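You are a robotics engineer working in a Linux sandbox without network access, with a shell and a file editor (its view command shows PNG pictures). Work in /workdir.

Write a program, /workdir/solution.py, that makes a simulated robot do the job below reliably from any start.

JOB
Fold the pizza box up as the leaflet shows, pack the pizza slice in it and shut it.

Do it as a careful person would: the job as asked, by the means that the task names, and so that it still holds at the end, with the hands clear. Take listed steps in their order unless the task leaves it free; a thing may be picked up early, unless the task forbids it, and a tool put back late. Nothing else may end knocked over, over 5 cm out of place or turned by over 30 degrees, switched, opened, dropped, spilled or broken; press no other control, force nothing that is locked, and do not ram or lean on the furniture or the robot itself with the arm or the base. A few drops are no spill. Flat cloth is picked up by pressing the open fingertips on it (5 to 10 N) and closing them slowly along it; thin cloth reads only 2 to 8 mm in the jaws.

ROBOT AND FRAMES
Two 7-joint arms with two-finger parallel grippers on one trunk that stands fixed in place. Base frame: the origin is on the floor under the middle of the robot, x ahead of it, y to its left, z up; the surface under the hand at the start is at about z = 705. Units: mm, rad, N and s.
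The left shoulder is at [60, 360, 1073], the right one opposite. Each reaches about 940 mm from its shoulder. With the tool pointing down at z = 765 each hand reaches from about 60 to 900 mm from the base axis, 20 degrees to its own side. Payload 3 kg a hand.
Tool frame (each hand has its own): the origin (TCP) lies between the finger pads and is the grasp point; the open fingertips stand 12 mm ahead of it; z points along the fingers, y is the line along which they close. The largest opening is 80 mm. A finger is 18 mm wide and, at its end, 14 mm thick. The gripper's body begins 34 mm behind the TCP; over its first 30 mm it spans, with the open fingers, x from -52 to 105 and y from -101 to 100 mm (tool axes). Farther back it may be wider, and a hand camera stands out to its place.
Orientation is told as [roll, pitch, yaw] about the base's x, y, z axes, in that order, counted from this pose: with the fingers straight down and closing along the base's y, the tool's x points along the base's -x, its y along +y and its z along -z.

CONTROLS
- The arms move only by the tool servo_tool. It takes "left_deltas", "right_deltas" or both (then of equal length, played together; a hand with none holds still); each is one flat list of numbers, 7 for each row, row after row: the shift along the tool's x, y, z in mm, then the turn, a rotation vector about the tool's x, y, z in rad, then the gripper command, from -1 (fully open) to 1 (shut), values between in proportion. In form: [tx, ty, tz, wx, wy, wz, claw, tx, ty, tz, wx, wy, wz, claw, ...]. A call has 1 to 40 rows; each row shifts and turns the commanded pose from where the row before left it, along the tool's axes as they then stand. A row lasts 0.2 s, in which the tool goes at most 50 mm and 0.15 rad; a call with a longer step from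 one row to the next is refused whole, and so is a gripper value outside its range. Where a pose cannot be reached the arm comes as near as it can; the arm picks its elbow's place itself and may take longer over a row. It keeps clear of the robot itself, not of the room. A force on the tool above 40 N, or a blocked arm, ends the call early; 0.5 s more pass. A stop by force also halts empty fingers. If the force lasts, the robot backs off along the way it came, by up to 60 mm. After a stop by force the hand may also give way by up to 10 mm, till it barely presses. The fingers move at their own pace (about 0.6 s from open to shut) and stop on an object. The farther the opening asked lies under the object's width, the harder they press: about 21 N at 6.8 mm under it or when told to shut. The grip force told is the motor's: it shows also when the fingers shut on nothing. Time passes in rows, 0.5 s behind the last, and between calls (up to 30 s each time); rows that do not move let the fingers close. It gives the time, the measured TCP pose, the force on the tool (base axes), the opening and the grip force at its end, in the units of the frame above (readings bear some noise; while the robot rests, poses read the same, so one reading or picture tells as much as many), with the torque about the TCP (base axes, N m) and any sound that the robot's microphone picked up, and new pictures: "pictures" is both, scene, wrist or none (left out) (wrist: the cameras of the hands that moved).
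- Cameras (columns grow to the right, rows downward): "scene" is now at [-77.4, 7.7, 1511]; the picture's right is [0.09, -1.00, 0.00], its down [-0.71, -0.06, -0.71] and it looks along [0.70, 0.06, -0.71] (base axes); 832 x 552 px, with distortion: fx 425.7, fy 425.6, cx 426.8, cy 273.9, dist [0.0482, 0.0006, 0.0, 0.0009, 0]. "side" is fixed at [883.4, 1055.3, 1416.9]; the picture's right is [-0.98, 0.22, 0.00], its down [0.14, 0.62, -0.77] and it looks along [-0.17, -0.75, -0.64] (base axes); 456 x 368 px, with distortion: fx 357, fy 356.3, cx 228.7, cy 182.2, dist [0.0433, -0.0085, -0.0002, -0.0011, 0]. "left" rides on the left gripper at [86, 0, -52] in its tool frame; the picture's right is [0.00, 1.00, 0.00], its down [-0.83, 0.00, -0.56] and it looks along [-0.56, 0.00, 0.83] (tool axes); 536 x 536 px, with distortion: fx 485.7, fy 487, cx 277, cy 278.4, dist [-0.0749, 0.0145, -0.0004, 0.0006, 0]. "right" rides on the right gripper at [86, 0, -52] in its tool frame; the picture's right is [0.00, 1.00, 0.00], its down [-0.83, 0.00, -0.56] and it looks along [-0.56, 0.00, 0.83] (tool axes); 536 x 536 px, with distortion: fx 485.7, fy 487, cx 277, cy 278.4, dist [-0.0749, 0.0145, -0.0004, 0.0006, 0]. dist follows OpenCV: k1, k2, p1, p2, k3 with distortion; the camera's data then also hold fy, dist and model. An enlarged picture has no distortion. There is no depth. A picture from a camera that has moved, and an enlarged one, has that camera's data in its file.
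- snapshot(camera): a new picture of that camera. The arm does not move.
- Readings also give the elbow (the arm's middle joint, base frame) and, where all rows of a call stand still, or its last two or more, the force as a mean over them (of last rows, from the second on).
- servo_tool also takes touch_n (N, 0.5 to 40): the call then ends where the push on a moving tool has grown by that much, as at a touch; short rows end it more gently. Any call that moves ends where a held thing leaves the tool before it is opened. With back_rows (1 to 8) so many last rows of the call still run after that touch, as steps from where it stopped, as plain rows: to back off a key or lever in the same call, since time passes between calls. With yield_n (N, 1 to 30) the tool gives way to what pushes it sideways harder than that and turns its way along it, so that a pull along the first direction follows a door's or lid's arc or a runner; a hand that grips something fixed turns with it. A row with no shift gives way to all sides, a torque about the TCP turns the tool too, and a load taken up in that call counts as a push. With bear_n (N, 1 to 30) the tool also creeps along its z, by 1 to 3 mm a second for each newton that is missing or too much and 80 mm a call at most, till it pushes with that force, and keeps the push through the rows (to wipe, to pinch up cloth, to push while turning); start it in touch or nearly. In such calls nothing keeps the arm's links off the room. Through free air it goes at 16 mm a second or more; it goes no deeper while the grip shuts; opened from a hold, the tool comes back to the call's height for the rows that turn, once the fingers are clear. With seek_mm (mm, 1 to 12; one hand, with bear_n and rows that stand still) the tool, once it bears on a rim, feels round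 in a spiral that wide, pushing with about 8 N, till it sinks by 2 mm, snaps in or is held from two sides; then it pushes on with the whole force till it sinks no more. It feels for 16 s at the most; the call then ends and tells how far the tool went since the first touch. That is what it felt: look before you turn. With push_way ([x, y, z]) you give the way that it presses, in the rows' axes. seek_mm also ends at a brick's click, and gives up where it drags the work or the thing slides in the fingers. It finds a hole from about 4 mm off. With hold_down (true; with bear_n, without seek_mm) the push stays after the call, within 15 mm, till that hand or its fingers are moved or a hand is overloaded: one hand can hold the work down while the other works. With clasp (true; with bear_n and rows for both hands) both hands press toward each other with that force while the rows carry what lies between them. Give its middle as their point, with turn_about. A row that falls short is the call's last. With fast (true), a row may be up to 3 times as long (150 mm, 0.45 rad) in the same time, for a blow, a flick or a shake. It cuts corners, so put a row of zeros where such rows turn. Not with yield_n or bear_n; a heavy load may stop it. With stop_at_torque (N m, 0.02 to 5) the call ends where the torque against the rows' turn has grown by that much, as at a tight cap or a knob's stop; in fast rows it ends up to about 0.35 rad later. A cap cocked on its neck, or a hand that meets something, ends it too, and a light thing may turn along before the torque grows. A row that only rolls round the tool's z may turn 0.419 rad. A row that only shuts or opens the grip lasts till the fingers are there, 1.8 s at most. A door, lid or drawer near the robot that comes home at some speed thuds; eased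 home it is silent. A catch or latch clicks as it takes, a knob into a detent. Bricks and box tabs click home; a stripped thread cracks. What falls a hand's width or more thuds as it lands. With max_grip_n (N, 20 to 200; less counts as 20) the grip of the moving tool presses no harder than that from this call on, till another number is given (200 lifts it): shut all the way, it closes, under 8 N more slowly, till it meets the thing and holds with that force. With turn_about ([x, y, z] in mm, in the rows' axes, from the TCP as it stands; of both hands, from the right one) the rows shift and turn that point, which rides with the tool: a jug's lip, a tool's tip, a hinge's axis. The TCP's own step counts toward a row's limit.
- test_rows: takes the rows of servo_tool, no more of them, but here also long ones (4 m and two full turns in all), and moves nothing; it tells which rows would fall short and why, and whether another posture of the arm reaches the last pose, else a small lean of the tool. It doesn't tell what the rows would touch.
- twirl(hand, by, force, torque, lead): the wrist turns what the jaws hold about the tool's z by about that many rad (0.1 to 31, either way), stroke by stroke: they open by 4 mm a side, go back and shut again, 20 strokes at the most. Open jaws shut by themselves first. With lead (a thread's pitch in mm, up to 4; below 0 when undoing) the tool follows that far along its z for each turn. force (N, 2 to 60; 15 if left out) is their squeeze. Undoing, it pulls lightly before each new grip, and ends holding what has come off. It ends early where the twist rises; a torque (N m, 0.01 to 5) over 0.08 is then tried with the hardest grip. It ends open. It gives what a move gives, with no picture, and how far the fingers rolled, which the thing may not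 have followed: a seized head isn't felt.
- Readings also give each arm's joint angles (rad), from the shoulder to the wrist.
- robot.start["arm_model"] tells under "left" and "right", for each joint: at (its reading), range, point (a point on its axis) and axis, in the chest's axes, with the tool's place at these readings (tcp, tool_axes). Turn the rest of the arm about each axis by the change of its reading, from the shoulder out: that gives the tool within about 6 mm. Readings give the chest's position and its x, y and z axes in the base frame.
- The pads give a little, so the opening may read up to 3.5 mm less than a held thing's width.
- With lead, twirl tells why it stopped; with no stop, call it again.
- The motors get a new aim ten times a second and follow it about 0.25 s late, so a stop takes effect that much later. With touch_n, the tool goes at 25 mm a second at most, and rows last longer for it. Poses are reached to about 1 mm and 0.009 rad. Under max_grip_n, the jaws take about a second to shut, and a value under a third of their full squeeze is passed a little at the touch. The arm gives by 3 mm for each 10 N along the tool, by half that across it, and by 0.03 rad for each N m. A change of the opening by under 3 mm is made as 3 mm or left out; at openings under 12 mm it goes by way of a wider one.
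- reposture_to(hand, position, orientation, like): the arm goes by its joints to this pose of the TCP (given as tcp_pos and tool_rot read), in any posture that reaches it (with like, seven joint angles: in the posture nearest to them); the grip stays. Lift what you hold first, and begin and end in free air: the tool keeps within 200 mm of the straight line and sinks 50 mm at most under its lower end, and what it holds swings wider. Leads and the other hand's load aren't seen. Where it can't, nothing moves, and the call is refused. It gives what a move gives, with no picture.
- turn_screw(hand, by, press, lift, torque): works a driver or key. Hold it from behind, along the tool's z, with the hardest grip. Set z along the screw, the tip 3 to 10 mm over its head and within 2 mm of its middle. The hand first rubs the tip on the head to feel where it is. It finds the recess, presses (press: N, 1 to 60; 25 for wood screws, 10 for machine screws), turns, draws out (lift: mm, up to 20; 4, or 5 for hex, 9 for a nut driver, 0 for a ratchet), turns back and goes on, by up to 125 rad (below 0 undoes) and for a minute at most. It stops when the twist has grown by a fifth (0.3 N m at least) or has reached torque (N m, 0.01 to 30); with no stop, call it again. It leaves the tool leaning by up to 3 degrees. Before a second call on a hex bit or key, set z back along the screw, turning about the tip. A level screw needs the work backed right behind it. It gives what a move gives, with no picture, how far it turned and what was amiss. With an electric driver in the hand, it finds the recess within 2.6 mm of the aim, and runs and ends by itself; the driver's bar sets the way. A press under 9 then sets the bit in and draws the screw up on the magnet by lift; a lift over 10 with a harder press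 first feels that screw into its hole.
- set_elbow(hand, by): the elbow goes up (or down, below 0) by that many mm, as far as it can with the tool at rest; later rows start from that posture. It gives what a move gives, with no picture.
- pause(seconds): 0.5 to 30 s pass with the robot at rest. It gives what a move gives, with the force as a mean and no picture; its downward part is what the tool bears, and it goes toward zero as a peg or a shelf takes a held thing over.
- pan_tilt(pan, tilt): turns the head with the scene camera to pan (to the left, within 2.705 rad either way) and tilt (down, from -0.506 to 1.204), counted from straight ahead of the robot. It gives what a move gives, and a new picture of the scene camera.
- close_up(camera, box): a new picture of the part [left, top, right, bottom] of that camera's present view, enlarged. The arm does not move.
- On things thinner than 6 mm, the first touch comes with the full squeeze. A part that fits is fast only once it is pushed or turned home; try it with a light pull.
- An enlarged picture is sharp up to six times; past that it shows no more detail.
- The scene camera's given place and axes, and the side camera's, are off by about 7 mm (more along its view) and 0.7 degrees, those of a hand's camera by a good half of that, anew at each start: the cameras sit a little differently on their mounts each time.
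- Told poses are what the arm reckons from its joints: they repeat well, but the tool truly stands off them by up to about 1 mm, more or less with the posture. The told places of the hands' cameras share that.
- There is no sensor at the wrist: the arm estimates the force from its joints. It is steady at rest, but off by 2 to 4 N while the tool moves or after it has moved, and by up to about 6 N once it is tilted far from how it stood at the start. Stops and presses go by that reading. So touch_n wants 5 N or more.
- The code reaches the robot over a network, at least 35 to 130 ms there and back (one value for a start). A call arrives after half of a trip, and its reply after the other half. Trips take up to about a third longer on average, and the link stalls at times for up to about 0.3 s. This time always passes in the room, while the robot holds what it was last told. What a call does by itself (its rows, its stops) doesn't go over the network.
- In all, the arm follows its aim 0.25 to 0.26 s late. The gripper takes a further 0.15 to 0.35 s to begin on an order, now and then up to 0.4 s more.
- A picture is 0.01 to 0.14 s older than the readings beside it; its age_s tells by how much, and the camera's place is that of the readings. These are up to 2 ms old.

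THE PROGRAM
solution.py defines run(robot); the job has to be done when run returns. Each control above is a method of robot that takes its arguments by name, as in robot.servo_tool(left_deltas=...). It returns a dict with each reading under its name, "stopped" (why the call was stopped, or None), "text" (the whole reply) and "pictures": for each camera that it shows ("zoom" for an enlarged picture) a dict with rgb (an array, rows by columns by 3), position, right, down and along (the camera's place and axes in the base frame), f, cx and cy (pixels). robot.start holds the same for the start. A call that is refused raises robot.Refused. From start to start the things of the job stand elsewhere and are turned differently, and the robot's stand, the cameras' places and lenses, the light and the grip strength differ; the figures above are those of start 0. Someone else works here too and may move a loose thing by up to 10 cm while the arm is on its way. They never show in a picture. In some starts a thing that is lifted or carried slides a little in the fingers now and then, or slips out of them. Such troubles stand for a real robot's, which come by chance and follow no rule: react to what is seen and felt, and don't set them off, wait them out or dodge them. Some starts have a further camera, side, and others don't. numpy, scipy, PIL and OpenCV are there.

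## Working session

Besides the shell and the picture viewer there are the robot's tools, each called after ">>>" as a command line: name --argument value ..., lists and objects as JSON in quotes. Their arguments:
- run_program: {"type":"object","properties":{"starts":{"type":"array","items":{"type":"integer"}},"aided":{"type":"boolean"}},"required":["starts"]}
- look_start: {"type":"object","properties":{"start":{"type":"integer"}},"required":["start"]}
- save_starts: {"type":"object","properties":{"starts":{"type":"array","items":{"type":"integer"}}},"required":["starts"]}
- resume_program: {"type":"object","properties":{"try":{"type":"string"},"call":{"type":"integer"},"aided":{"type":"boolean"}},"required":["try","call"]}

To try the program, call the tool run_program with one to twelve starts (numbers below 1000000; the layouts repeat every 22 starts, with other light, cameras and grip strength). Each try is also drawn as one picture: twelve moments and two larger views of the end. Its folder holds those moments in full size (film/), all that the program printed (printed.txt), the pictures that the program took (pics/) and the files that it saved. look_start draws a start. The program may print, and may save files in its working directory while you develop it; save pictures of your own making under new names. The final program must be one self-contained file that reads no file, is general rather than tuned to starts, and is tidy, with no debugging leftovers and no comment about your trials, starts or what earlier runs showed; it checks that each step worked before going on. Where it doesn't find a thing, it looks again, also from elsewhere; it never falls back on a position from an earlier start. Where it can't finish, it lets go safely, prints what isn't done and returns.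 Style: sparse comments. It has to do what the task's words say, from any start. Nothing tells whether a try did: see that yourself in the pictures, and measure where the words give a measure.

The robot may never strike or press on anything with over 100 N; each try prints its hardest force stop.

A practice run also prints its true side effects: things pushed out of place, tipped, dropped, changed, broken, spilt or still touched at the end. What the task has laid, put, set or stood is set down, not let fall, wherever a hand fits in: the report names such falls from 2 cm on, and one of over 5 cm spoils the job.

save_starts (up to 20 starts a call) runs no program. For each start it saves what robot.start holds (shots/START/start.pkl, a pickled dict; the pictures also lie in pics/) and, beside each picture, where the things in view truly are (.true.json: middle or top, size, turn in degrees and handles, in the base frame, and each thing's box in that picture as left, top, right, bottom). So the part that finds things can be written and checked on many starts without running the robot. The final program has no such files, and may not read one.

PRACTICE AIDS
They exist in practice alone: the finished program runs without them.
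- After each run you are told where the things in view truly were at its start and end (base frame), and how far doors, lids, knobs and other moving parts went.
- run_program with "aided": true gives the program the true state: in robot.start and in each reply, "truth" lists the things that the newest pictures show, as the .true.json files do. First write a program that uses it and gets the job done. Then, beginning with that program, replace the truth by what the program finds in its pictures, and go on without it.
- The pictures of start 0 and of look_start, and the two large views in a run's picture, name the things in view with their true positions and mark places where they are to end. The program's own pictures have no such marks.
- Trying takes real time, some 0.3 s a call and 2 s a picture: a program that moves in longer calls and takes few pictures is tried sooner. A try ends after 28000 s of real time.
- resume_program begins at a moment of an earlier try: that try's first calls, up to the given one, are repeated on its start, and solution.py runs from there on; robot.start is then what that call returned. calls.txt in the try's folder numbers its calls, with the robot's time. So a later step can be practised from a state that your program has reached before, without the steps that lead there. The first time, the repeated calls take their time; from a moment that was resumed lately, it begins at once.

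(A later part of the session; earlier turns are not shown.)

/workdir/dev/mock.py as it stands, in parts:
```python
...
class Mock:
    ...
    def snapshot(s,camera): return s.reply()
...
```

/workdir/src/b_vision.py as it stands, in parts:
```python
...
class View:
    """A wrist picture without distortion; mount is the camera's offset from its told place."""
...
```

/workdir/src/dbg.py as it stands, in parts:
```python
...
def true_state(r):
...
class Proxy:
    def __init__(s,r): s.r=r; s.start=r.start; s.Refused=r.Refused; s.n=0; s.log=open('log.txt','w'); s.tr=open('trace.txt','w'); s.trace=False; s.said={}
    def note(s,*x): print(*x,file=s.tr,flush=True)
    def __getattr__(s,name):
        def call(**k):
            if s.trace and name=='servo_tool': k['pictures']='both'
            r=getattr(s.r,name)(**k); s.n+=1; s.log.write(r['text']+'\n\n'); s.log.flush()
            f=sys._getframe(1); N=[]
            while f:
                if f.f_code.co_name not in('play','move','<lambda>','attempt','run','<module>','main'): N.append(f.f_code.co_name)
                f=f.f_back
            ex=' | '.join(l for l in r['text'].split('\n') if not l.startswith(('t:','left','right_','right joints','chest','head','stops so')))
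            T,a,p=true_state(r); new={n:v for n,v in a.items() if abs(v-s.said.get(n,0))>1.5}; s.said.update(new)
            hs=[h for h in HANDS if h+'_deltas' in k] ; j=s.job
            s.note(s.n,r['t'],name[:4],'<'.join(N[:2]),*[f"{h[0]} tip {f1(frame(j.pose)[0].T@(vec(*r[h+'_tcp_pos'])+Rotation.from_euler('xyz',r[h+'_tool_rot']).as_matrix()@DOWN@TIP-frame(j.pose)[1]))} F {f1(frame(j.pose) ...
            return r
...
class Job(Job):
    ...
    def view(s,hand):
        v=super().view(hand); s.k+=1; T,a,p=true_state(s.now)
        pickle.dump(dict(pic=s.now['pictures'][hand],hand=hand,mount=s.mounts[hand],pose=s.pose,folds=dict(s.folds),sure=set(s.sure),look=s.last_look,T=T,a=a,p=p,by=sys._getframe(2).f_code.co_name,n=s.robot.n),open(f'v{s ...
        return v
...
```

```bash
cd /workdir; cat src/d_job.py
```

```text
# ---------------------------------------------------------------- the job

MIDDLE = vec(650, 150, 0)

# name: point on the crease, way to the free edge, length, the tool's axes for prying and for pushing
EDGES = {
    'near': (vec(-76.5, -35, 0), -U, 59.3, ori(-90, 5, 2), ori(-90, 0, 2)),
    'far': (vec(76.5, -35, 0), U, 59.3, ori(-90, -5, 2), ori(-90, 0, 2)),
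    'top': (vec(0, -136.5, 0), -V, 61, ori(0, 0, 5), ori(0)),
    'near_wing': (vec(-72, 234, 0), -U, 48, ori(-90, 5, 5), ori(-90, 0, 5)),
    'far_wing': (vec(72, 234, 0), U, 48, ori(-90, -5, 5), ori(-90, 0, 5)),
    'flap': (vec(0, 271, 0), V, 49.5, ori(0, 0, -5), ori(-90, 0, 10))}

# hand, point on the card, the tool's axes, opening
ON_INNER = 'right', vec(0, -168, 3), ori(90, 0, -15), OPEN
ON_INNER_END = 'right', vec(0, -182, 3), ori(90, 0, -18), OPEN
ON_LID = 'left', vec(0, 160, 3), ori(-90, 0, 24), OPEN
OVER_TRAY = 'right', vec(0, 152, 3), ori(90, 0, -25), 44
ON_WALL = 'right', vec(86, -66, 62), ori(90, 0, -28), OPEN

# hand, the v looked at, the tool's yaw and lean
FROM_BEHIND = 'left', 90, -90, 0
FROM_FRONT = 'right', -60, 90, 0
AT_LID = 'left', 240, -90, 0
AT_FLAP = 'left', 220, 0, 12
BACK_CREASE = vec(0, 74.1, 1.5)
SLICE_WIDTH = 35.3


def roomiest(yaws, spare):
    """The pose of the box that leaves the most to spare; spare(spot) lists the margins in mm."""
    x, y, yaw = np.meshgrid(np.arange(450, 780, 5.0), np.arange(-100, 350, 5.0), yaws)

    def spot(u, v):
        return x + 1j * y + (u + 1j * v) * np.exp(1j * np.radians(yaw))

    best = (np.exp(-np.array(spare(spot)) / 12).sum(0) + 0.003 * np.abs(yaw)).argmin()
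    return vec(x.flat[best], y.flat[best], yaw.flat[best])


def tray_place(plate, edge):
    """Where both hands reach the sides and ears, clear of the plate."""
    left, right, plate = (complex(*p) for p in (SHOULDER['left'], SHOULDER['right'], plate))
    return roomiest(np.arange(-15, 11, 2.5), lambda spot: [
        780 - abs(spot(47, -38) - right), 780 - abs(spot(146, -35) - left), abs(spot(-150, -35) - left) - 320,
        *[abs(spot(*p) - plate) - 95 for p in ((-72, -200), (72, -200), (0, -240))],
        abs(spot(0, -290) - plate) - 75, spot(0, 0).imag - 125, 825 - abs(spot(0, 63) - right),
        *[spot(-62, v).real - edge for v in (-182, 160)]])


def lid_place(plate, edge):
    """Where the right hand can hold the lid down while the left one reaches its wings."""
    left, right, plate = (complex(*p) for p in (SHOULDER['left'], SHOULDER['right'], plate))
    return roomiest([5], lambda spot: [
        820 - abs(spot(-13, 152) - right), 780 - abs(spot(86, -66) - right), abs(spot(-130, 234) - left) - 330,
        *[abs(spot(u, -76) - plate) - 115 for u in (-77, 0, 77)], spot(0, 0).imag - max(plate.imag + 100, 30),
        *[spot(*p).real - edge for p in ((-80, -74), (-80, 74), (-60, 234))], edge + 210 - spot(0, 0).real])


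class Job(Rig):

    def __init__(self, robot):
        super().__init__(robot)
        self.mounts = {hand: np.zeros(6) for hand in HANDS}
        self.folds = dict.fromkeys(PANELS, 0.0)
        self.sure = set(PANELS)
        self.plate = self.edge = self.holding = self.last_look = None

    def steps(self):
        return [('finding the blank, the plate and the table edge', self.survey),
                ('sliding the blank to where both hands reach', self.place_blank),
                ('the near side', lambda: self.fold_side('near')),
                ('the far side', lambda: self.fold_side('far')),
                ('the far back ear', lambda: self.fold_ear('far_back', ON_INNER_END, -90, 138)),
                ('the near back ear', lambda: self.fold_ear('near_back', ON_INNER_END, -90, 138)),
                ('the near front ear', lambda: self.fold_ear('near_front', ON_LID, 90, 145)),
                ('the far front ear', lambda: self.fold_ear('far_front', ON_LID, 90, 145)),
                ('the front wall', self.raise_front),
                ('the inner wall', self.roll_inner),
                ('moving the tray to where both hands reach', self.place_tray),
                ('the near wing', lambda: self.fold_wing('near_wing')),
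                ('the far wing', lambda: self.fold_wing('far_wing')),
                ('the flap', self.fold_flap),
                ('the back wall', self.raise_back),
                ('packing the slice', self.pack),
                ('shutting the lid', self.shut)]

    # ------------------------------------------------------------ looking

    def view(self, hand):
        self.now = self.robot.snapshot(camera=hand)
        return View(self.now['pictures'][hand], hand, self.mounts[hand])

    def vantage(self, v, yaw, lean, distance=400, pose=None):
        R = turn(0, 0, yaw) @ ori(0, lean)
        return self.at(v * V, R, LENS + distance * GAZE, pose, gap=OPEN)

    def look(self, hand, *where, **how):
        clear = 240 if hand == 'left' and self.folds['back'] else 150
        self.swing(hand, self.vantage(*where, **how), clear)
        return self.view(hand)

    def locate(self, view, only, span=130):
        pose, quality = fit([view], self.pose, self.folds, only)
        if quality < 0.6:
            pose, quality = max((pose, quality), search(view, self.pose, self.folds, only, span),
                                key=lambda found: found[1])
        if quality > 0.4:
            self.pose = pose
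        return quality > 0.4

    def see(self, lookout, **ranges):
        """Find the box anew, and the angle of each named panel within its range."""
        self.last_look = lookout, ranges
        hand, v, yaw, lean = lookout
        self.sure -= family(ranges)
        for aside, distance in ((0, 400), (20, 480), (-20, 480)):
            view = self.look(hand, v, yaw + aside, lean, distance)
            if self.locate(view, self.sure):
                break
        else:
            raise Trouble('the box is not to be seen')
        for name, (least, most) in ranges.items():
            self.folds[name] = read_angle(view, self.pose, self.folds, name, np.arange(least, most, 2.0))
        return view

    def survey(self):
        self.pose = MIDDLE
        if not self.locate(self.view('left'), PANELS, 170):
            self.see(FROM_BEHIND)
        self.plate = self.edge = None
        for x, y in ((540, -170), (470, -150), (640, -230), (620, -90)):
            view = self.look('right', 0, 0, 19, 420, pose=(x, y, 0))
            piece = find_slice(view, PLATE_FLOOR)
            if self.plate is None and piece is not None:
                self.plate = find_plate(view, piece)
            self.edge = self.edge or find_table_edge(view)
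            if self.plate is not None and self.edge:
                return
        raise Trouble('the plate or the edge of the table is not to be seen')

    def calibrate(self):
        """Work out how the cameras sit on the hands, from views of the blank from three sides."""
        views = [self.look(*lookout) for lookout in (
            ('left', 170, 60, 0), ('left', 130, -15, 12), FROM_BEHIND,
            ('right', -110, -45, 12), ('right', -70, 15, 12), FROM_FRONT)]
        mounts = dict(self.mounts)
        pose, quality = fit(views, self.pose, self.folds, PANELS, mounts)
        if quality < 0.5:
            raise Trouble('the views of the blank do not agree')
        self.pose, self.mounts = pose, mounts

    # ------------------------------------------------------------ holding and shifting

    def hold(self, spot, force):
        """One hand keeps the card down; the hand that did so before stays till it is needed."""
        hand, point, R, gap = spot
        if self.holding is not spot:
            self.press(hand, point, R, force, gap)
        elif abs(self.force(hand)[2] - force) > 7:
            self.bear_down(hand, force, True)
        self.holding = spot

    def slide(self, goal):
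        spots = {'left': (vec(0, 215, 3), ori(-90)), 'right': (vec(-45, -100, 3), ori(0, -15))}
        for hand, (point, R) in spots.items():
            self.press(hand, point, R, 8, gap=0, stay=False)
        change = 1.08 * (goal - self.pose)  # the fingertips slip a little on the card
        count = int(max(np.hypot(*change[:2]) + 4 * abs(change[2]), 12) // 12)
        poses = [self.pose + change * i / count for i in range(1, count + 1)]
        ways = {hand: [self.at(vec(*point[:2], self.tip(hand)[2]), R, pose=pose) for pose in poses]
                for hand, (point, R) in spots.items()}
        self.pose = goal
        self.play(ways, bear_n=8)
        self.swing('right', self.vantage(*FROM_FRONT[1:]))

    def place_blank(self):
        goal = tray_place(self.plate, self.edge)
        for _ in range(4):
            self.see(FROM_BEHIND)
            if np.hypot(*(goal - self.pose)[:2]) < 12 and abs(goal[2] - self.pose[2]) < 3:
                return self.calibrate()
            self.slide(goal)
        raise Trouble('the blank does not follow the hands')

    def place_tray(self):
        self.holding = None
        self.see(FROM_BEHIND)
        goal = lid_place(self.plate, self.edge)
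        wall = vec(0, -70.6, 26)
        self.pinch('right', self.at(wall, ori(0)), 30, (7, 11))
        self.pose = goal
        self.move('right', self.at(wall + 0.5 * Z, ori(0), step=12), self.at(wall, ori(0)))
        self.let_go('right', 24, 70)
        self.see(AT_LID)
        if np.hypot(*(goal - self.pose)[:2]) > 15 or abs(goal[2] - self.pose[2]) > 6:
            raise Trouble('the tray did not follow the hand')

    # ------------------------------------------------------------ folding

    def pry(self, hand, name, to=65):
        """Raise a flat panel by the friction of the shut fingers on its edge."""
        crease, way, length, R, _ = EDGES[name]
        face = vec(0, -14 * np.sign(R[:, 1] @ way), 12)

        def at(r, z, step=40):
            return self.at(crease + r * way + z * Z, R, face, gap=0, step=step)

        self.swing(hand, at(length + 10, 80), 100)
        self.move(hand, at(length + 7, 10, 25), at(length + 6, -2, 2))
        z = self.tip(hand, face)[2] + 0.4
        self.move(hand, at(length + 6, z, 1.5), at(length + 3, z, 1.5))
        idle = self.force(hand) @ way
        for r in length - np.arange(0, 20, 1.5):
            self.move(hand, at(r, z, 1.5))
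            if self.force(hand) @ way - idle > 9:
                break
        arm = length - 3
        self.move(hand, *[at(r - arm * (1 - cos(t)), z + arm * sin(t), 1.5 if t <= 10 else 2.5)
                          for t in range(5, to + 1, 5)])
        self.move(hand, *[at((length + 4) * cos(t), (length + 4) * sin(t), 10)
                          for t in np.linspace(to - 10, 30, 4)], at(length + 15, 32))
        self.folds[name] = 0.45 * to

    def push(self, hand, name, to, seconds, force=0):
        """Bend a raised panel well past upright and keep it there; card springs back by two fifths."""
        crease, way, length, _, R = EDGES[name]
        start = self.folds[name]
        depth = min(length / 4, length * sin(start) - 8)
        side = -np.round(R.T @ way)

        def at(r, t, out=0, step=40):
            touch = side * (14 + depth / 3 if side[1] else 9.5) + TIP - depth * Z
            if t > 108:
                touch, r = side * (14 if side[1] else 6) + TIP, r - 1.05 * depth
            radial, normal = way * cos(t) + Z * sin(t), Z * cos(t) - way * sin(t)
            return self.at(crease + r * radial + 1.5 * (Z - normal) + out * way, R, touch, gap=0, step=step)

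        self.swing(hand, at(length, start + 15, 30), 90)
        self.move(hand, at(length, start + 15, 30, 15), at(length, start, 12, 10))
        self.move(hand, *[at(length - 1, t, step=5) for t in np.linspace(start, to, 16)])
        if force:
            self.bear(hand, force, 15)
        self.pause(seconds)
        self.folds[name] = rest = 0.6 * (to + force / 2)
        self.move(hand, *[at(length, t, step=8) for t in np.linspace(to, rest - 15, 7)],
                  at(length, rest - 15, 20))

    def stand_up(self, name, lookout, *pushing):
        """Pry a panel off the table if it still lies there, then push it over."""
        if self.folds[name] < 18:
            self.pry(lookout[0], name)
            self.see(lookout, **{name: (0, 110)})
            if self.folds[name] < 18:
                raise Trouble('the panel did not lift')
        self.push(lookout[0], name, *pushing)

    def expect(self, name, lookout, least, most):
        self.see(lookout, **{name: (0, 120)})
        if not least <= self.folds[name] <= most:
            raise Trouble(f'the panel stands at {self.folds[name]:.0f} degrees')

    def fold_side(self, name):
        self.hold(ON_INNER, 25)
        self.stand_up(name, FROM_BEHIND, 135, 6, 24)
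        self.folds.update({name + '_front': -11, name + '_back': -11})  # bent out by the floor
        self.expect(name, FROM_BEHIND, 82, 96)

    def fold_ear(self, name, held_at, yaw, to):
        self.hold(held_at, 12)
        hand = 'left' if held_at[0] == 'right' else 'right'
        side, hinge = PANELS[name][:2]
        grip = vec(*np.sign(hinge) * (127.5, 114.7), 1.5)
        held = placed(name, {side: 90})[0].T @ ori(yaw)

        def at(angle, upright=89):
            R, t = placed(name, {side: upright, name: angle})
            return self.at(R @ grip + t, R @ held, TCP)

        start, rest = self.folds[name], 0.6 * to
        self.pinch(hand, at(start, self.folds[side]), 40)
        self.move(hand, at(start), *map(at, np.linspace(start, to, 20)))
        self.pause(8)
        self.folds[name] = rest
        self.move(hand, *map(at, np.linspace(to, rest, 8)), at(rest, self.folds[side]))
        self.let_go(hand, 24)

    def raise_front(self):
        """Stand the inner wall up, then pull the front wall up by it."""
        self.hold(ON_LID, 22)
        self.stand_up('top', FROM_FRONT, 140, 8)
        self.expect('top', FROM_FRONT, 55, 120)
        held = placed('inner', {'top': 90})[0].T @ ori(0)

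        def at(front, slope, step=40):
            R, t = placed('inner', {'front': front, 'top': (slope - front) / 2, 'inner': (slope - front) / 2})
            return self.at(R @ vec(0, -190, 1.5) + t, R @ held, TCP, step=step)

        self.pinch('right', at(0, 78), 40)
        self.move('right', *[at(93 * s, 78 + 34 * s, 5) for s in np.linspace(0, 1, 13)])
        self.pause(8)
        self.folds.update(front=50, top=29, inner=29)
        self.move('right', *[at(front, 112) for front in np.linspace(93, 55, 5)])
        self.let_go('right', 40, 40)

    def roll_inner(self):
        """One finger backs the front wall while the other rolls the inner wall down into the slots."""
        self.hold(ON_LID, 22)

        def at(v, z, lean, gap, step=40):
            return self.at(vec(0, v, z), ori(0, 0, -lean), vec(0, -gap / 2, 12), gap=gap, step=step)

        self.swing('right', at(-180, 110, 40, 45), 130)
        self.move('right', at(-165, 58, 40, 45, 20), max_grip_n=200)
        for v, z, lean in ((-122, 41, 42), (-98, 43, 46), (-77, 45, 46), (-76.5, 52, 20), (-76.5, 55, 0)):
            self.move('right', at(v, z, lean, 45, 5), may_slip=True)
        for force in (10, 15):
            self.bear('right', force, may_slip=True)
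        self.move('right', self.aim['right'].but(up=9), may_slip=True)
        self.sync('right')
        self.move('right', *[at(-76, 22, 0, gap) for gap in range(42, 17, -3)],
                  *[at(-76, 22, 0, 20).but(gap=0)] * 4, may_slip=True)
        for _ in range(7):  # rocking walks the tabs over the floor
            gap = self.gap('right')
            if gap < 10.5:
                break
            self.move('right', *[at(-76, 22, lean, max(gap - 2 - i / 3, 9.4)).but(gap=0) for i, lean in
                                 enumerate((2, 4, 6, 8, 10, 12, 12, 12, 9, 6, 3, 0, 0, 0))], may_slip=True)
        else:
            raise Trouble('the inner wall does not go home')
        self.move('right', *[at(-77, 22, 0, 13)] * 5, may_slip=True)
        self.bear('right', 22, may_slip=True)
        self.move('right', self.aim['right'].but(up=12, gap=24, step=4), may_slip=True)
        self.swing('right', self.at(vec(0, -90, 120), ori(0), gap=30), 110)
        if not self.clicks:
            raise Trouble('the tabs did not click')
        self.folds.update(near=89, far=89, near_front=90, far_front=90, front=90, top=90, inner=90)
        self.sure |= {'near', 'far', 'front', 'top'}

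    def fold_wing(self, name):
        self.hold(OVER_TRAY, 24)
        self.stand_up(name, AT_LID, 160, 8)
        self.expect(name, AT_LID, 86, 110)

    def fold_flap(self):
        """The flap stays short of square: it is what wedges the lid shut."""
        self.hold(OVER_TRAY, 24)
        self.stand_up('flap', AT_FLAP, 115, 6)
        self.expect('flap', AT_FLAP, 56, 84)

    def lid_slope(self):
        R, t = placed('lid', self.folds)
        _, v, z = R @ vec(0, 271, 1.5) + t - BACK_CREASE
        return np.degrees(np.arctan2(z, v))

    def behind_lid(self, u, slope, out, R, tool, step):
        """An open hand at the lid's far edge, where that has turned about the back crease."""
        point = BACK_CREASE + u * U + 197 * (V * cos(slope) + Z * sin(slope)) + out * V
        return self.at(point, R, tool, gap=OPEN, step=step)

    def hoist_lid(self):
        """Lift the lid by a wing, so that it stays high enough for a finger to get under it."""
        wing, start = self.folds['near_wing'], self.folds['back']
        held = placed('near_wing', {'near_wing': 90})[0].T @ ori(-90, 0, 3)

        def at(back):
            R, t = placed('near_wing', {'near_wing': wing - back / 8, 'back': back})
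            return self.at(R @ vec(-109, 212, 1.5) + t, turn(-back / 3, 0, 0) @ R @ held, TCP, step=8)

        self.pinch('left', at(start), 30)
        self.move('left', *map(at, np.linspace(start, 60, 13)))
        self.pause(5)
        self.folds.update(back=17, lid=6)
        self.move('left', *map(at, np.linspace(60, 24, 5)))
        self.let_go('left', 30)

    def raise_back(self):
        self.swivel.update(left=20, right=50)
        self.swing('left', self.vantage(*AT_LID[1:]), 240)
        self.hold(ON_WALL, 18)
        if self.lid_slope() < 15:
            self.hoist_lid()
            self.see(AT_FLAP, back=(0, 60))
            if self.lid_slope() < 15:
                raise Trouble('the lid did not lift')

        def at(slope, out=0, step=8):
            R = ori(-90, 0, np.interp(slope, (20, 85), (30, 20)))
            return self.behind_lid(86, slope, out, R, vec(-11, 0, 0), step)

        start = max(self.lid_slope() - 10, 10)
        self.swing('left', at(start, 50), 240)
        self.move('left', at(start, 50, 25), at(start, 12, 12), *map(at, np.linspace(start, 91, 13)))
        self.pause(6)
        self.folds.update(back=36, lid=8)
        self.move('left', *[at(slope, step=15) for slope in np.linspace(91, 38, 5)], at(36, 40, 40))
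        self.see(AT_FLAP, back=(0, 70))
        if self.lid_slope() < 30:
            raise Trouble('the back wall did not stay up')

    # ------------------------------------------------------------ packing and shutting

    def packed(self):
        piece = find_slice(self.see(FROM_FRONT), 3)
        if piece is None:
            return False
        B, o = frame(self.pose)
        corners = (on_table(piece, vec((-51, 0, 0), (51, 25, 0), (51, -25, 0))) - o) @ B
        return bool((np.abs(corners[:, :2]) < 74).all())

    def slice_floor(self, piece):
        return PLATE_FLOOR if np.linalg.norm(piece[:2] - self.plate) < 60 else 0

    def seek_slice(self):
        for dx, dy, distance in ((0, 0, 340), (-60, 0, 460), (-60, -110, 440), (-60, 110, 440)):
            view = self.look('right', 0, 0, 12, distance, pose=(*self.plate + (dx, dy), 0))
            piece = find_slice(view, PLATE_FLOOR)
            if piece is not None:
                plate = find_plate(view, piece)
                self.plate = self.plate if plate is None else plate
                return piece
        raise Trouble('the slice is not to be seen')

    def take_slice(self):
        """Close softly on the slice, once it has been seen to lie still under the hand."""
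        piece = self.seek_slice()
        for _ in range(4):
            floor, facing = self.slice_floor(piece), 0 if cos(piece[2]) > -0.2 else 180
            grip = self.at(vec(8, 0, floor + 30), ori(facing), TCP, piece, gap=SLICE_WIDTH + 16)
            self.swing('right', grip.but(up=70), 100)
            seen = find_slice(self.view('right'), floor)
            if seen is not None and np.hypot(*(seen - piece)[:2]) < 3 and abs(sin(seen[2] - piece[2])) < 0.05:
                break
            piece = self.seek_slice() if seen is None else seen
        else:
            raise Trouble('the slice does not lie still')
        self.move('right', grip.but(step=20), max_grip_n=20)
        self.move('right', grip.but(gap=SLICE_WIDTH + 7))
        self.move('right', grip.but(gap=SLICE_WIDTH - 4.5))
        if self.now['right_gripper_force'] < 1.2:
            raise Trouble('the jaws closed beside the slice')
        return grip.but(gap=None), facing

    def set_down(self, place):
        self.move('right', place.but(up=10, step=15), place.but(step=4))
        self.move('right', place.but(gap=SLICE_WIDTH + 11))
        self.move('right', place.but(up=90, step=20))

    def pack(self):
        self.holding = None
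        self.swivel['right'] = 30
        if self.packed():
            return
        watched = agreement(self.view('left'), self.pose, self.folds)
        grip, facing = self.take_slice()
        place = self.at(vec(8 * cos(facing), 3, 33.5), ori(facing), TCP)
        self.move('right', grip.but(up=20, step=7), grip.but(up=72, step=15), place.but(up=74, step=20))
        if agreement(self.view('left'), self.pose, self.folds) < 0.5 * watched:
            self.move('right', grip.but(up=72, step=20))
            self.set_down(grip)
            raise Trouble('the box has been moved')
        self.set_down(place)
        if not self.packed():
            raise Trouble('the slice is not in the box')

    def shut(self):
        self.hold(ON_WALL, 18)

        def behind(slope, out=0, step=8):
            R = ori(0, 0, np.interp(slope, (40, 85), (42, 36)))
            return self.behind_lid(0, slope, out, R, vec(0, -57, 0), step)

        def on_lid(lid, r):
            (Q, t), R = placed('lid', {'back': 90, 'lid': lid}), ori(0, 0, 37)
            point = Q @ vec(0, 133 + r, -7 * abs(R[:, 1] @ Q[:, 2])) + t
            return self.at(point, R, vec(0, -47, 12), step=4)

        def astride(lid, step=40):
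            """One fingertip behind the back wall, the other on the lid."""
            return self.at(vec(0, 76.3, 48), ori(0, 0, 10 + 0.94 * (90 - lid)), vec(0, 40, 11.5), step=step)

        def on_flap(lid, flap, r, off=0, step=40):
            (Q, t), R = placed('flap', {'back': 90, 'lid': lid, 'flap': flap}), ori(90, 0, -40)
            return self.at(Q @ vec(0, 271 + r, -off - 8 * abs(R[:, 0] @ Q[:, 2])) + t, R, gap=0, step=step)

        start = self.lid_slope() - 13
        self.swing('left', behind(start, 40), 240)
        self.move('left', behind(start, 15, 25), *map(behind, np.linspace(start, 85, 7)))
        self.move('left', *[on_lid(*x) for x in ((0, 110), (15, 90), (30, 79), (43, 79))])
        self.holding = None
        self.move('right', self.at(vec(86, -74, 76), ori(90, 0, -28), step=5),
                  self.at(vec(86, -125, 100), ori(90, 0, -35), step=15),
                  self.at(vec(0, -135, 140), ori(90, 0, -40), gap=0, step=20))
        self.sync('right')
        self.move('left', on_lid(52, 79), astride(61, 4))
        self.move('right', on_flap(61, 52, 35, 10, 15),
                  *[on_flap(61, flap, 35, step=4) for flap in np.linspace(52, 116, 8)])
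        for lid, flap, r in ((65, 115, 33), (68, 114, 29), (72, 109, 22), (75, 105, 16)):
            self.play({'left': [astride(lid)] * 2, 'right': [on_flap(lid, flap, r)] * 2})
        self.move('right', on_flap(75, 105, 16, 20, 5), self.at(vec(0, -130, 130), ori(90, 0, -30), step=20))
        self.move('left', *map(astride, np.linspace(75, 91, 9)))
        self.pause(8)
        self.folds.update(back=88, lid=92, flap=88, near_wing=90, far_wing=90)
        last = self.aim['left']
        away = frame(self.pose)[0] @ V
        self.move('left', Aim(last.place + 4 * away + 15 * Z, last.axes, step=3),
                  Aim(last.place + 10 * away + 120 * Z, last.axes, step=20))
        self.swing('right', self.vantage(*FROM_FRONT[1:]))
        self.pause(3)
        self.see(FROM_BEHIND, lid=(0, 98))
        if self.folds['lid'] + self.folds['back'] < 174:
            raise Trouble('the lid did not stay shut')

    # ------------------------------------------------------------ when a step fails

    def free_hands(self):
        """Let go of what is pinched and lift both hands clear."""
        self.holding = None
        for hand in HANDS:
            self.sync(hand)
            if self.now[hand + '_gripper_force'] > 1 and self.gap(hand) > 1:
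                self.move(hand, self.aim[hand].but(gap=min(self.gap(hand) + 14, OPEN)), may_slip=True)
        self.play({hand: [self.aim[hand].but(up=30, step=8), self.aim[hand].but(up=30).at_least(250)]
                   for hand in HANDS}, may_slip=True)
        self.strained.update(HANDS)

    def recover(self):
        self.free_hands()
        if self.last_look:
            for hand, *where in (FROM_FRONT, FROM_BEHIND):
                self.swing(hand, self.vantage(*where))
            lookout, ranges = self.last_look
            self.see(lookout, **ranges)


def attempt(job, step, tries=4):
    for i in range(tries):
        try:
            if i:
                job.recover()
            step()
            return True
        except (Trouble, job.robot.Refused) as trouble:
            print(f'  {trouble}')
    return False


def run(robot):
    job = Job(robot)
    steps = job.steps()
    for i, (name, step) in enumerate(steps):
        if not attempt(job, step):
            try:
                job.free_hands()
            except (Trouble, robot.Refused) as trouble:
                print(f'  {trouble}')
            print('Not done:', '; '.join(name for name, _ in steps[i:]))
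            return
    print('The box is folded, packed and shut.')
```

```bash
cd /workdir; python3 - <<'E'
p='src/d_job.py'; s=open(p).read()
s=s.replace("""        self.now = self.robot.snapshot(camera=hand)
        return View(self.now['pictures'][hand], hand, self.mounts[hand])""","""        return View(self.robot.snapshot(camera=hand)['pictures'][hand], hand, self.mounts[hand])""")
open(p,'w').write(s)
p='src/dbg.py'; s=open(p).read()
s=s.replace("r=getattr(s.r,name)(**k); s.n+=1;","r=getattr(s.r,name)(**k); s.n+=1; s.shot=r if name=='snapshot' else s.shot;")
s=s.replace("s.trace=False; s.said={}","s.trace=False; s.said={}; s.shot=r.start")
s=s.replace("s.note(s.n,r['t'],","s.note(s.n,r.get('t',''),")
s=s.replace("true_state(s.now)","true_state(s.robot.shot)").replace("s.now['pictures'][hand]","s.robot.shot['pictures'][hand]")
open(p,'w').write(s)
E
grep -n "s.now" src/dbg.py; ls runs | tail -15; cat runs/044_start44/log.txt | head -20; (cat src/dbg.py; echo "OPT.update(last=2)") > src/t.py; src/mk t
```

```text
45:                print(i,s.robot.n,s.now['t'],repr(st).replace('\n',''),file=open('states.txt','a'))
041_start0
042_start0
043_start0
044_start44
044_start47
044_start48
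044_start49
044_start50
044_start52
044_start54
044_start56
044_start58
044_start61
044_start62
044_start64
taken
```

>>> run_program --starts '[44]' --aided true

```text
start 44: the program ran to its end; ended at 131 s after 68 calls; force stops 0; side effects: slice box inner is still touched; picture: runs/045_start44/film.png
truly, at the start (base frame, mm): pizza box middle [685.0, 222.0, 706.0], turned 1.0 degrees; pizza slice middle [682.0, -125.0, 726.0], turned -88.0 degrees; pizza box inside top [685.0, 224.0, 708.0], turned 1.0 degrees; pizza plate middle [687.0, -125.0, 714.0], turned -88.0 degrees; pizza box left side middle [579.0, 221.0, 706.0], turned to -0.0 degrees (shut 90.0, open 0.0); pizza box left back ear middle [578.0, 321.0, 706.0], turned to 0.0 degrees (shut 90.0, open 0.0); pizza box left front ear middle [581.0, 120.0, 706.0], turned to -0.0 degrees (shut 90.0, open 0.0); pizza box left lid wing middle [588.0, 426.0, 706.0], turned to 0.0 degrees (shut 90.0, open 0.0); pizza box inner wall middle [688.0, 53.0, 706.0], turned to -0.0 degrees (shut 90.0, open 0.0); pizza box back wall middle [684.0, 326.0, 706.0], turned to -0.0 degrees (shut 90.0, open 0.0); pizza box wall top middle [687.0, 85.0, 706.0], turned to -0.0 degrees (shut 90.0, open 0.0); pizza box front wall middle [687.0, 118.0, 706.0], turned to -0.0 degrees (shut 90.0, open 0.0); pizza box lid middle [682.0, 424.0, 706.0], turned to 0.0 degrees (shut 90.0, open 0.0); coffee mill crank middle [840.0, -487.0, 903.0], turned to 0.0 degrees (shut 0.0, open 360.0); coffee mill drawer middle [818.0, -420.0, 737.0], slid to 0.0 (shut 0.0, open 75.0); coffee mill middle [840.0, -420.0, 788.0], turned -90.0 degrees
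truly, at the end (base frame, mm): pizza box middle [519.0, 181.0, 707.0], turned -2.0 degrees; pizza slice middle [682.0, -125.0, 726.0], turned -88.0 degrees; pizza box inside top [519.0, 183.0, 708.0], turned -2.0 degrees; pizza box inner wall middle [514.0, 12.0, 706.0], turned to 0.2 degrees (shut 90.0, open 0.0); pizza box wall top middle [515.0, 45.0, 706.0], turned to -0.2 degrees (shut 90.0, open 0.0); pizza box front wall middle [516.0, 77.0, 707.0], turned to -0.0 degrees (shut 90.0, open 0.0); pizza box left front ear middle [433.0, 84.0, 736.0], turned to -9.6 degrees (shut 90.0, open 0.0); pizza box right front ear middle [622.0, 78.0, 707.0], turned to 1.2 degrees (shut 90.0, open 0.0); pizza box left side middle [441.0, 183.0, 736.0], turned to 86.5 degrees (shut 90.0, open 0.0); pizza box right side middle [625.0, 178.0, 707.0], turned to -0.0 degrees (shut 90.0, open 0.0); pizza plate middle [687.0, -125.0, 714.0], turned -88.0 degrees; pizza box back wall middle [522.0, 285.0, 707.0], turned to -0.0 degrees (shut 90.0, open 0.0); pizza box lid middle [524.0, 383.0, 707.0], turned to -0.0 degrees (shut 90.0, open 0.0); pizza box left back ear middle [438.0, 283.0, 736.0], turned to -9.8 degrees (shut 90.0, open 0.0); pizza box lid flap middle [527.0, 477.0, 707.0], turned to 0.1 degrees (shut 90.0, open 0.0); pizza box right back ear middle [628.0, 278.0, 707.0], turned to 0.1 degrees (shut 90.0, open 0.0)
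truly, parts that move: pizza box left side turns from 90 (shut) to 0 (open) degrees: -0 at the start, -1.2 to 146.9 on the way, 86.5 at the end; pizza box left back ear turns from 90 (shut) to 0 (open) degrees: 0 at the start, -24.4 to 0 on the way, -9.8 at the end; pizza box left front ear turns from 90 (shut) to 0 (open) degrees: -0 at the start, -24.1 to -0 on the way, -9.6 at the end; pizza box left lid wing turns from 90 (shut) to 0 (open) degrees: 0 at the start, 0 to 0 on the way, 0 at the end; pizza box inner wall turns from 90 (shut) to 0 (open) degrees: -0 at the start, -0 to 0.4 on the way, 0.2 at the end; pizza box back wall turns from 90 (shut) to 0 (open) degrees: -0 at the start, -0.1 to 0.1 on the way, -0 at the end; pizza box wall top turns from 90 (shut) to 0 (open) degrees: -0 at the start, -0.2 to 0.4 on the way, -0.2 at the end; pizza box front wall turns from 90 (shut) to 0 (open) degrees: -0 at the start, -1.1 to -0 on the way, -0 at the end

[0] edge 263 plate [ 681. -129.] [687.0, -125.0, 714.0] 
[1]  (4.8,4.0,-0.4 q0.59)  (1.0,8.5,-0.4 q0.67) cal -0.3,0.7,0.0 at [510. 182.  -0.] 
[2] near=34/30 (-1.6,0.8,-0.3 q0.54) near=86/86 (-1.3,0.5,-0.4 q0.47) The box is folded, packed and shut.
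```

```bash
cd /workdir; ls runs/045_start44 runs/045_start44/pics; cat runs/045_start44/trace.txt | cut -c1-220
```

```text
runs/045_start44:
calls.txt
film
film.png
log.txt
pics
printed.txt
solution.py
states.txt
trace.txt
v001.pkl
v003.pkl
v005.pkl
v010.pkl
v022.pkl
v024.pkl
v028.pkl
v030.pkl
v034.pkl
v036.pkl
v038.pkl
v040.pkl
v059.pkl
v068.pkl

runs/045_start44/pics:
000_left.json
000_left.png
000_right.json
000_right.png
000_scene.json
000_scene.png
000_side.json
000_side.png
001_left.json
001_left.png
003_right.json
003_right.png
005_right.json
005_right.png
011_left.json
011_left.png
027_left.json
027_left.png
029_left.json
029_left.png
034_left.json
034_left.png
037_left.json
037_left.png
042_left.json
042_left.png
044_right.json
044_right.png
047_right.json
047_right.png
049_right.json
049_right.png
073_left.json
073_left.png
086_left.json
086_left.png
STEP 0
1  snap view<view @685.1,222.0,0.8 
2 2.9 serv swing<look r tip -191.7,-396.9,317.2 F 2.9,-0.4,-1.2 g 80.0 @685.2,222.0,0.9 
3  snap view<view @685.2,222.0,0.9 
4 4.2 serv swing<look r tip -262.1,-375.9,317.4 F 1.4,0.4,-2.2 g 80.0 @685.2,222.0,0.9 
5  snap view<view @685.2,222.0,0.9 
STEP 1
6 7.9 serv swing<look l tip 0.5,227.9,267.9 F -0.0,-1.4,0.5 g 80.0 @685.2,222.0,0.9 
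7 9.1 repo keep_elbow<swing @685.2,222.0,0.9 
8 10.7 repo keep_elbow<swing @685.2,222.0,0.9 
9 12.2 repo keep_elbow<swing @685.2,222.0,0.9 
10  snap view<view @685.2,222.0,0.9 
  SEE  (4.8,4.0,-0.4 q0.59)
11 14.9 serv swing<press l tip 0.0,213.6,137.5 F -0.5,-0.5,2.2 g 0.0 @685.2,222.0,0.9 
12 17.1 serv press<slide l tip 0.1,213.7,3.3 F 0.2,0.2,0.6 g 0.0 @685.2,222.0,0.9 
13 19.2 serv bear<bear_down l tip 0.5,213.9,3.1 F -2.2,1.8,7.5 g 0.0 @685.5,222.0,0.8 
14 22.0 serv swing<press r tip -45.2,-99.7,139.1 F 0.7,0.2,-1.8 g 0.0 @685.9,222.0,0.8 
15 24.2 serv press<slide r tip -45.6,-99.9,5.7 F 0.8,-0.3,-1.5 g 0.0 @685.9,222.0,0.8 
16 26.3 serv bear<bear_down r tip -45.4,-99.8,5.2 F -2.1,-2.9,6.8 g 0.0 @685.9,222.0,0.8 
17 30.1 serv slide<place_blank l tip -10.9,211.6,5.3 F 5.7,0.8,12.4 g 0.0 r tip -53.5,-100.8,2.8 F 6.5,0.2,12.5 g 0.0 @511.4,181.9,-0.3 
18 31.7 serv swing<slide r tip -56.5,-102.9,129.1 F 0.7,0.8,-1.0 g 0.0 @510.4,181.6,-0.2 
19 35.0 serv swing<slide r tip 0.4,-198.3,268.7 F -0.2,-1.2,-1.2 g 79.6 @510.4,181.6,-0.2 
20 36.6 serv swing<look l tip -13.4,210.9,132.1 F 0.3,-0.3,-0.7 g 0.0 @510.3,181.0,-0.1 
21 38.2 serv swing<look l tip -0.3,228.6,268.2 F -0.1,-0.5,-1.1 g 80.0 @510.1,181.0,-0.2 
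22  snap view<view @510.1,181.0,-0.2 
23 40.8 serv swing<look l tip -61.6,261.3,334.6 F 0.7,-1.3,-0.1 g 80.0 @510.3,181.0,-0.1 
24  snap view<view @510.3,181.0,-0.1 
  SEE  (1.0,8.5,-0.4 q0.67)
25 45.3 serv swing<look l tip -69.3,49.7,268.4 F -1.2,0.4,1.7 g 80.0 @510.3,181.0,-0.1 
26 46.2 repo keep_elbow<swing @510.3,181.0,-0.1 
27 47.6 repo keep_elbow<swing @510.3,181.0,-0.1 
28  snap view<view @510.3,181.0,-0.1 
29 50.6 serv swing<look l tip -76.8,151.3,290.9 F -0.9,-1.8,-0.1 g 80.0 @510.2,181.0,-0.2 
30  snap view<view @510.2,181.0,-0.2 
31 53.7 serv swing<look l tip -0.6,228.6,267.9 F -1.7,-1.7,0.2 g 80.0 @510.1,181.0,-0.2 
32 54.9 repo keep_elbow<swing @510.1,181.0,-0.2 
33 56.4 repo keep_elbow<swing @510.1,181.0,-0.2 
34  snap view<view @510.1,181.0,-0.2 
35 61.2 serv swing<look r tip -55.1,-54.0,289.8 F 0.8,0.5,-0.8 g 79.6 @510.3,181.0,-0.1 
36  snap view<view @510.3,181.0,-0.1 
37 63.9 serv swing<look r tip -75.9,-90.5,290.1 F 0.9,0.3,-1.3 g 79.6 @510.2,181.0,-0.2 
38  snap view<view @510.2,181.0,-0.2 
39 66.9 serv swing<look r tip 0.2,-198.6,267.5 F 0.2,0.6,-1.2 g 79.6 @510.1,181.0,-0.2 
40  snap view<view @510.1,181.0,-0.2 
{'left': array([-3.46190787,  0.21780579,  1.04220559, -0.51385683, -0.41158427,
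       -0.27010991]), 'right': array([ 4.70481477,  0.3323113 , -7.092719  ,  0.21129346, -0.00878703,
        0.03472033])}
STEP 2
41 68.9 serv swing<press r tip -0.3,-169.1,137.9 F 0.8,0.2,-1.7 g 79.6 @510.3,181.0,-0.1 
42 71.1 serv press<hold r tip 0.1,-169.7,5.9 F 0.5,-0.1,-0.8 g 79.6 @510.3,181.0,-0.1 
43 73.3 serv bear<bear_down r tip 0.3,-169.7,5.0 F -6.7,-5.1,25.8 g 79.6 @510.2,181.6,-0.2 
44 76.0 serv swing<pry l tip -159.4,-35.0,86.1 F 1.0,-0.9,0.9 g 0.0 @510.2,181.5,-0.3 
45 77.3 repo keep_elbow<swing @510.2,181.5,-0.3 
46 80.1 serv pry<stand_up l tip -155.5,-34.4,-1.1 F 1.0,-1.1,1.6 g 0.0 @510.4,181.7,-0.3 
47 81.3 serv pry<stand_up l tip -153.2,-34.5,-1.4 F -1.0,-0.9,0.8 g 0.0 @510.4,181.7,-0.3 
48 82.2 serv pry<stand_up l tip -150.4,-34.4,-1.1 F -0.9,-0.4,0.7 g 0.0 @510.4,181.7,-0.3 
49 83.0 serv pry<stand_up l tip -148.7,-34.2,-0.8 F -2.4,-1.4,0.0 g 0.0 @510.4,181.7,-0.3 
50 83.8 serv pry<stand_up l tip -147.7,-33.9,-1.6 F -5.2,-0.8,0.2 g 0.0 @510.8,181.7,-0.2 
51 84.6 serv pry<stand_up l tip -147.0,-34.0,-1.9 F -6.7,1.2,1.0 g 0.0 @511.4,181.7,-0.3 
52 85.5 serv pry<stand_up l tip -146.1,-33.7,-1.9 F -8.0,2.1,0.6 g 0.0 @512.4,181.8,-0.3 
53 86.2 serv pry<stand_up l tip -144.7,-33.2,-2.4 F -9.0,1.8,0.6 g 0.0 @513.5,181.7,-0.5 
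54 87.0 serv pry<stand_up l tip -143.3,-32.7,-2.1 F -8.1,5.1,1.3 g 0.0 @514.8,181.7,-0.5 
55 87.8 serv pry<stand_up l tip -142.4,-32.7,-2.1 F -10.4,5.4,1.1 g 0.0 @515.2,181.3,-0.8 
56 94.3 serv pry<stand_up l tip -108.1,-34.2,49.9 F -7.0,2.7,5.5 g 0.0 near=65 @519.0,181.0,-1.6 
57 96.3 serv pry<stand_up l tip -164.8,-34.7,32.6 F 0.3,-0.4,0.3 g 0.0 near=30 @518.8,181.0,-1.5 
58 99.3 serv swing<look l tip -0.3,229.5,266.6 F -0.9,-0.9,-0.8 g 80.0 @518.4,181.0,-1.4 
59  snap view<view @518.4,181.0,-1.4 
  SEE near=34/30 (-1.6,0.8,-0.3 q0.54)
60 103.4 serv swing<push l tip -165.8,-35.0,76.9 F 0.1,-0.4,0.3 g 0.0 @518.1,181.0,-1.4 
61 105.2 serv push<stand_up l tip -157.7,-34.8,17.5 F -0.8,-0.5,1.3 g 0.0 @518.1,181.0,-1.4 
62 112.4 serv push<stand_up l tip -61.0,-34.7,32.7 F -2.9,-2.5,4.8 g 0.0 near=132 @519.4,181.0,-1.6 
63 116.0 serv bear<push l tip -58.2,-35.2,22.4 F 1.6,1.9,22.3 g 0.0 near=144 near_front=-16 near_back=-16 @519.4,181.0,-1.6 
64 122.5 paus pause<push near=147 near_front=-24 near_back=-24 @519.2,181.0,-1.6 
65 125.7 serv push<stand_up l tip -136.8,-35.2,35.6 F 0.6,-0.8,0.6 g 0.0 near=86 near_front=-10 near_back=-10 @519.2,181.0,-1.6 
66 127.8 serv swing<look l tip -135.0,-35.5,130.7 F -0.5,-0.3,-0.1 g 0.0 @519.0,181.0,-1.6 
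67 130.6 serv swing<look l tip -1.6,228.8,269.1 F -1.2,-2.2,-0.7 g 79.8 @518.9,181.0,-1.6 
68  snap view<view @518.9,181.0,-1.6 
  SEE near=86/86 (-1.3,0.5,-0.4 q0.47)
```

View /workdir/runs/045_start44/film.png

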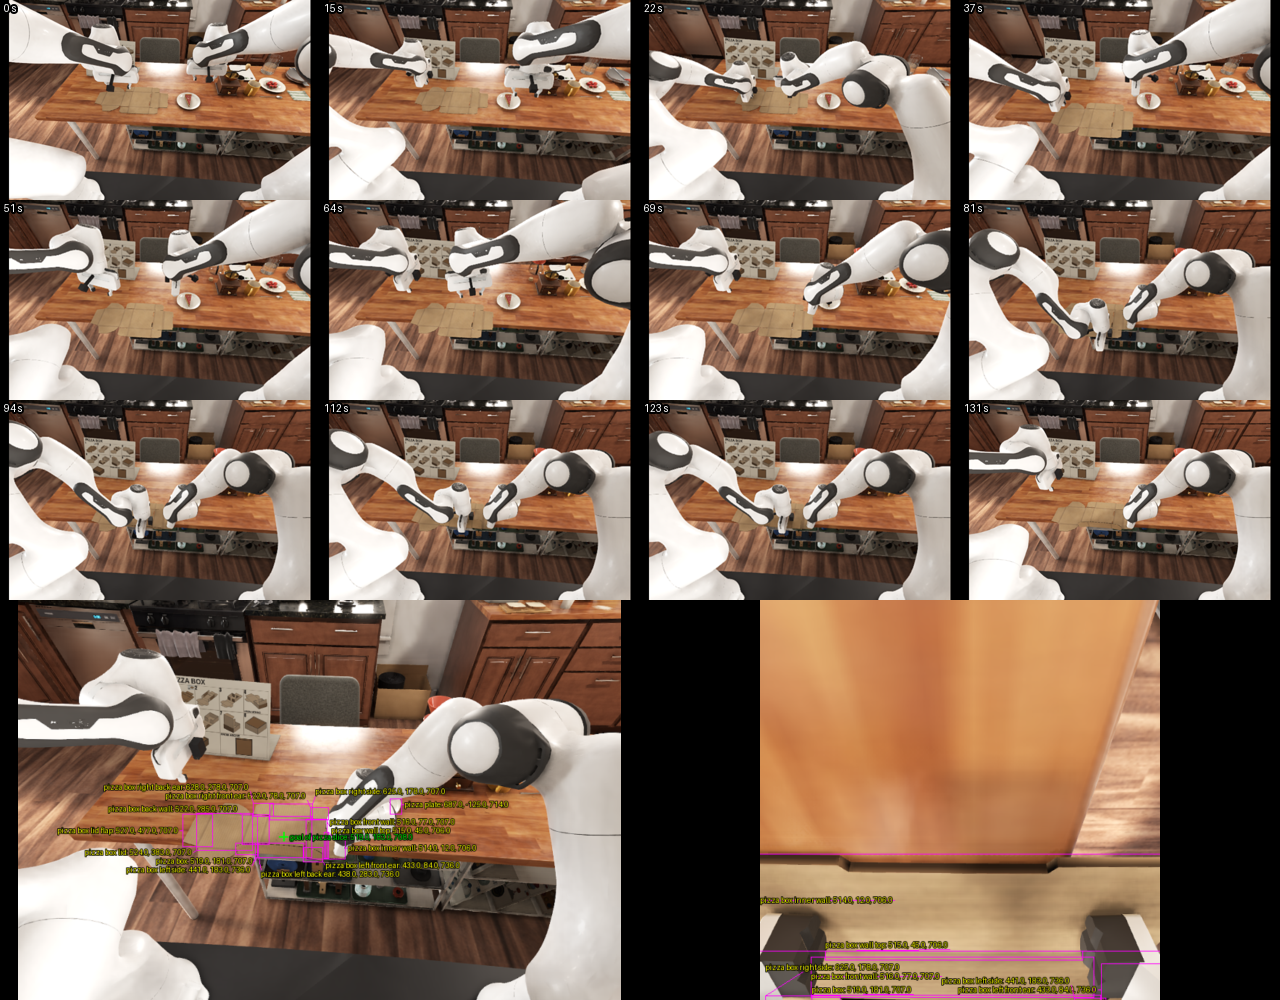

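```bash
cd /workdir; cat > dev/mont.py <<'E'
import sys,cv2,numpy as np
ims=[cv2.imread(p) for p in sys.argv[2:]]; n=int(sys.argv[1])
S=int(1500/n) if n>3 else 500
ims=[cv2.resize(i,(S,S),interpolation=cv2.INTER_AREA) for i in ims]
while len(ims)%n: ims.append(np.zeros_like(ims[0]))
cv2.imwrite('/tmp/c.png',np.vstack([np.hstack(ims[i:i+n]) for i in range(0,len(ims),n)]))
E
cd runs/045_start44/pics; python3 ../../../dev/mont.py 4 003_right.png 005_right.png 011_left.png 027_left.png 034_left.png 037_left.png 044_right.png 047_right.png 049_right.png 073_left.png 086_left.png
```

```text
(no output)
```

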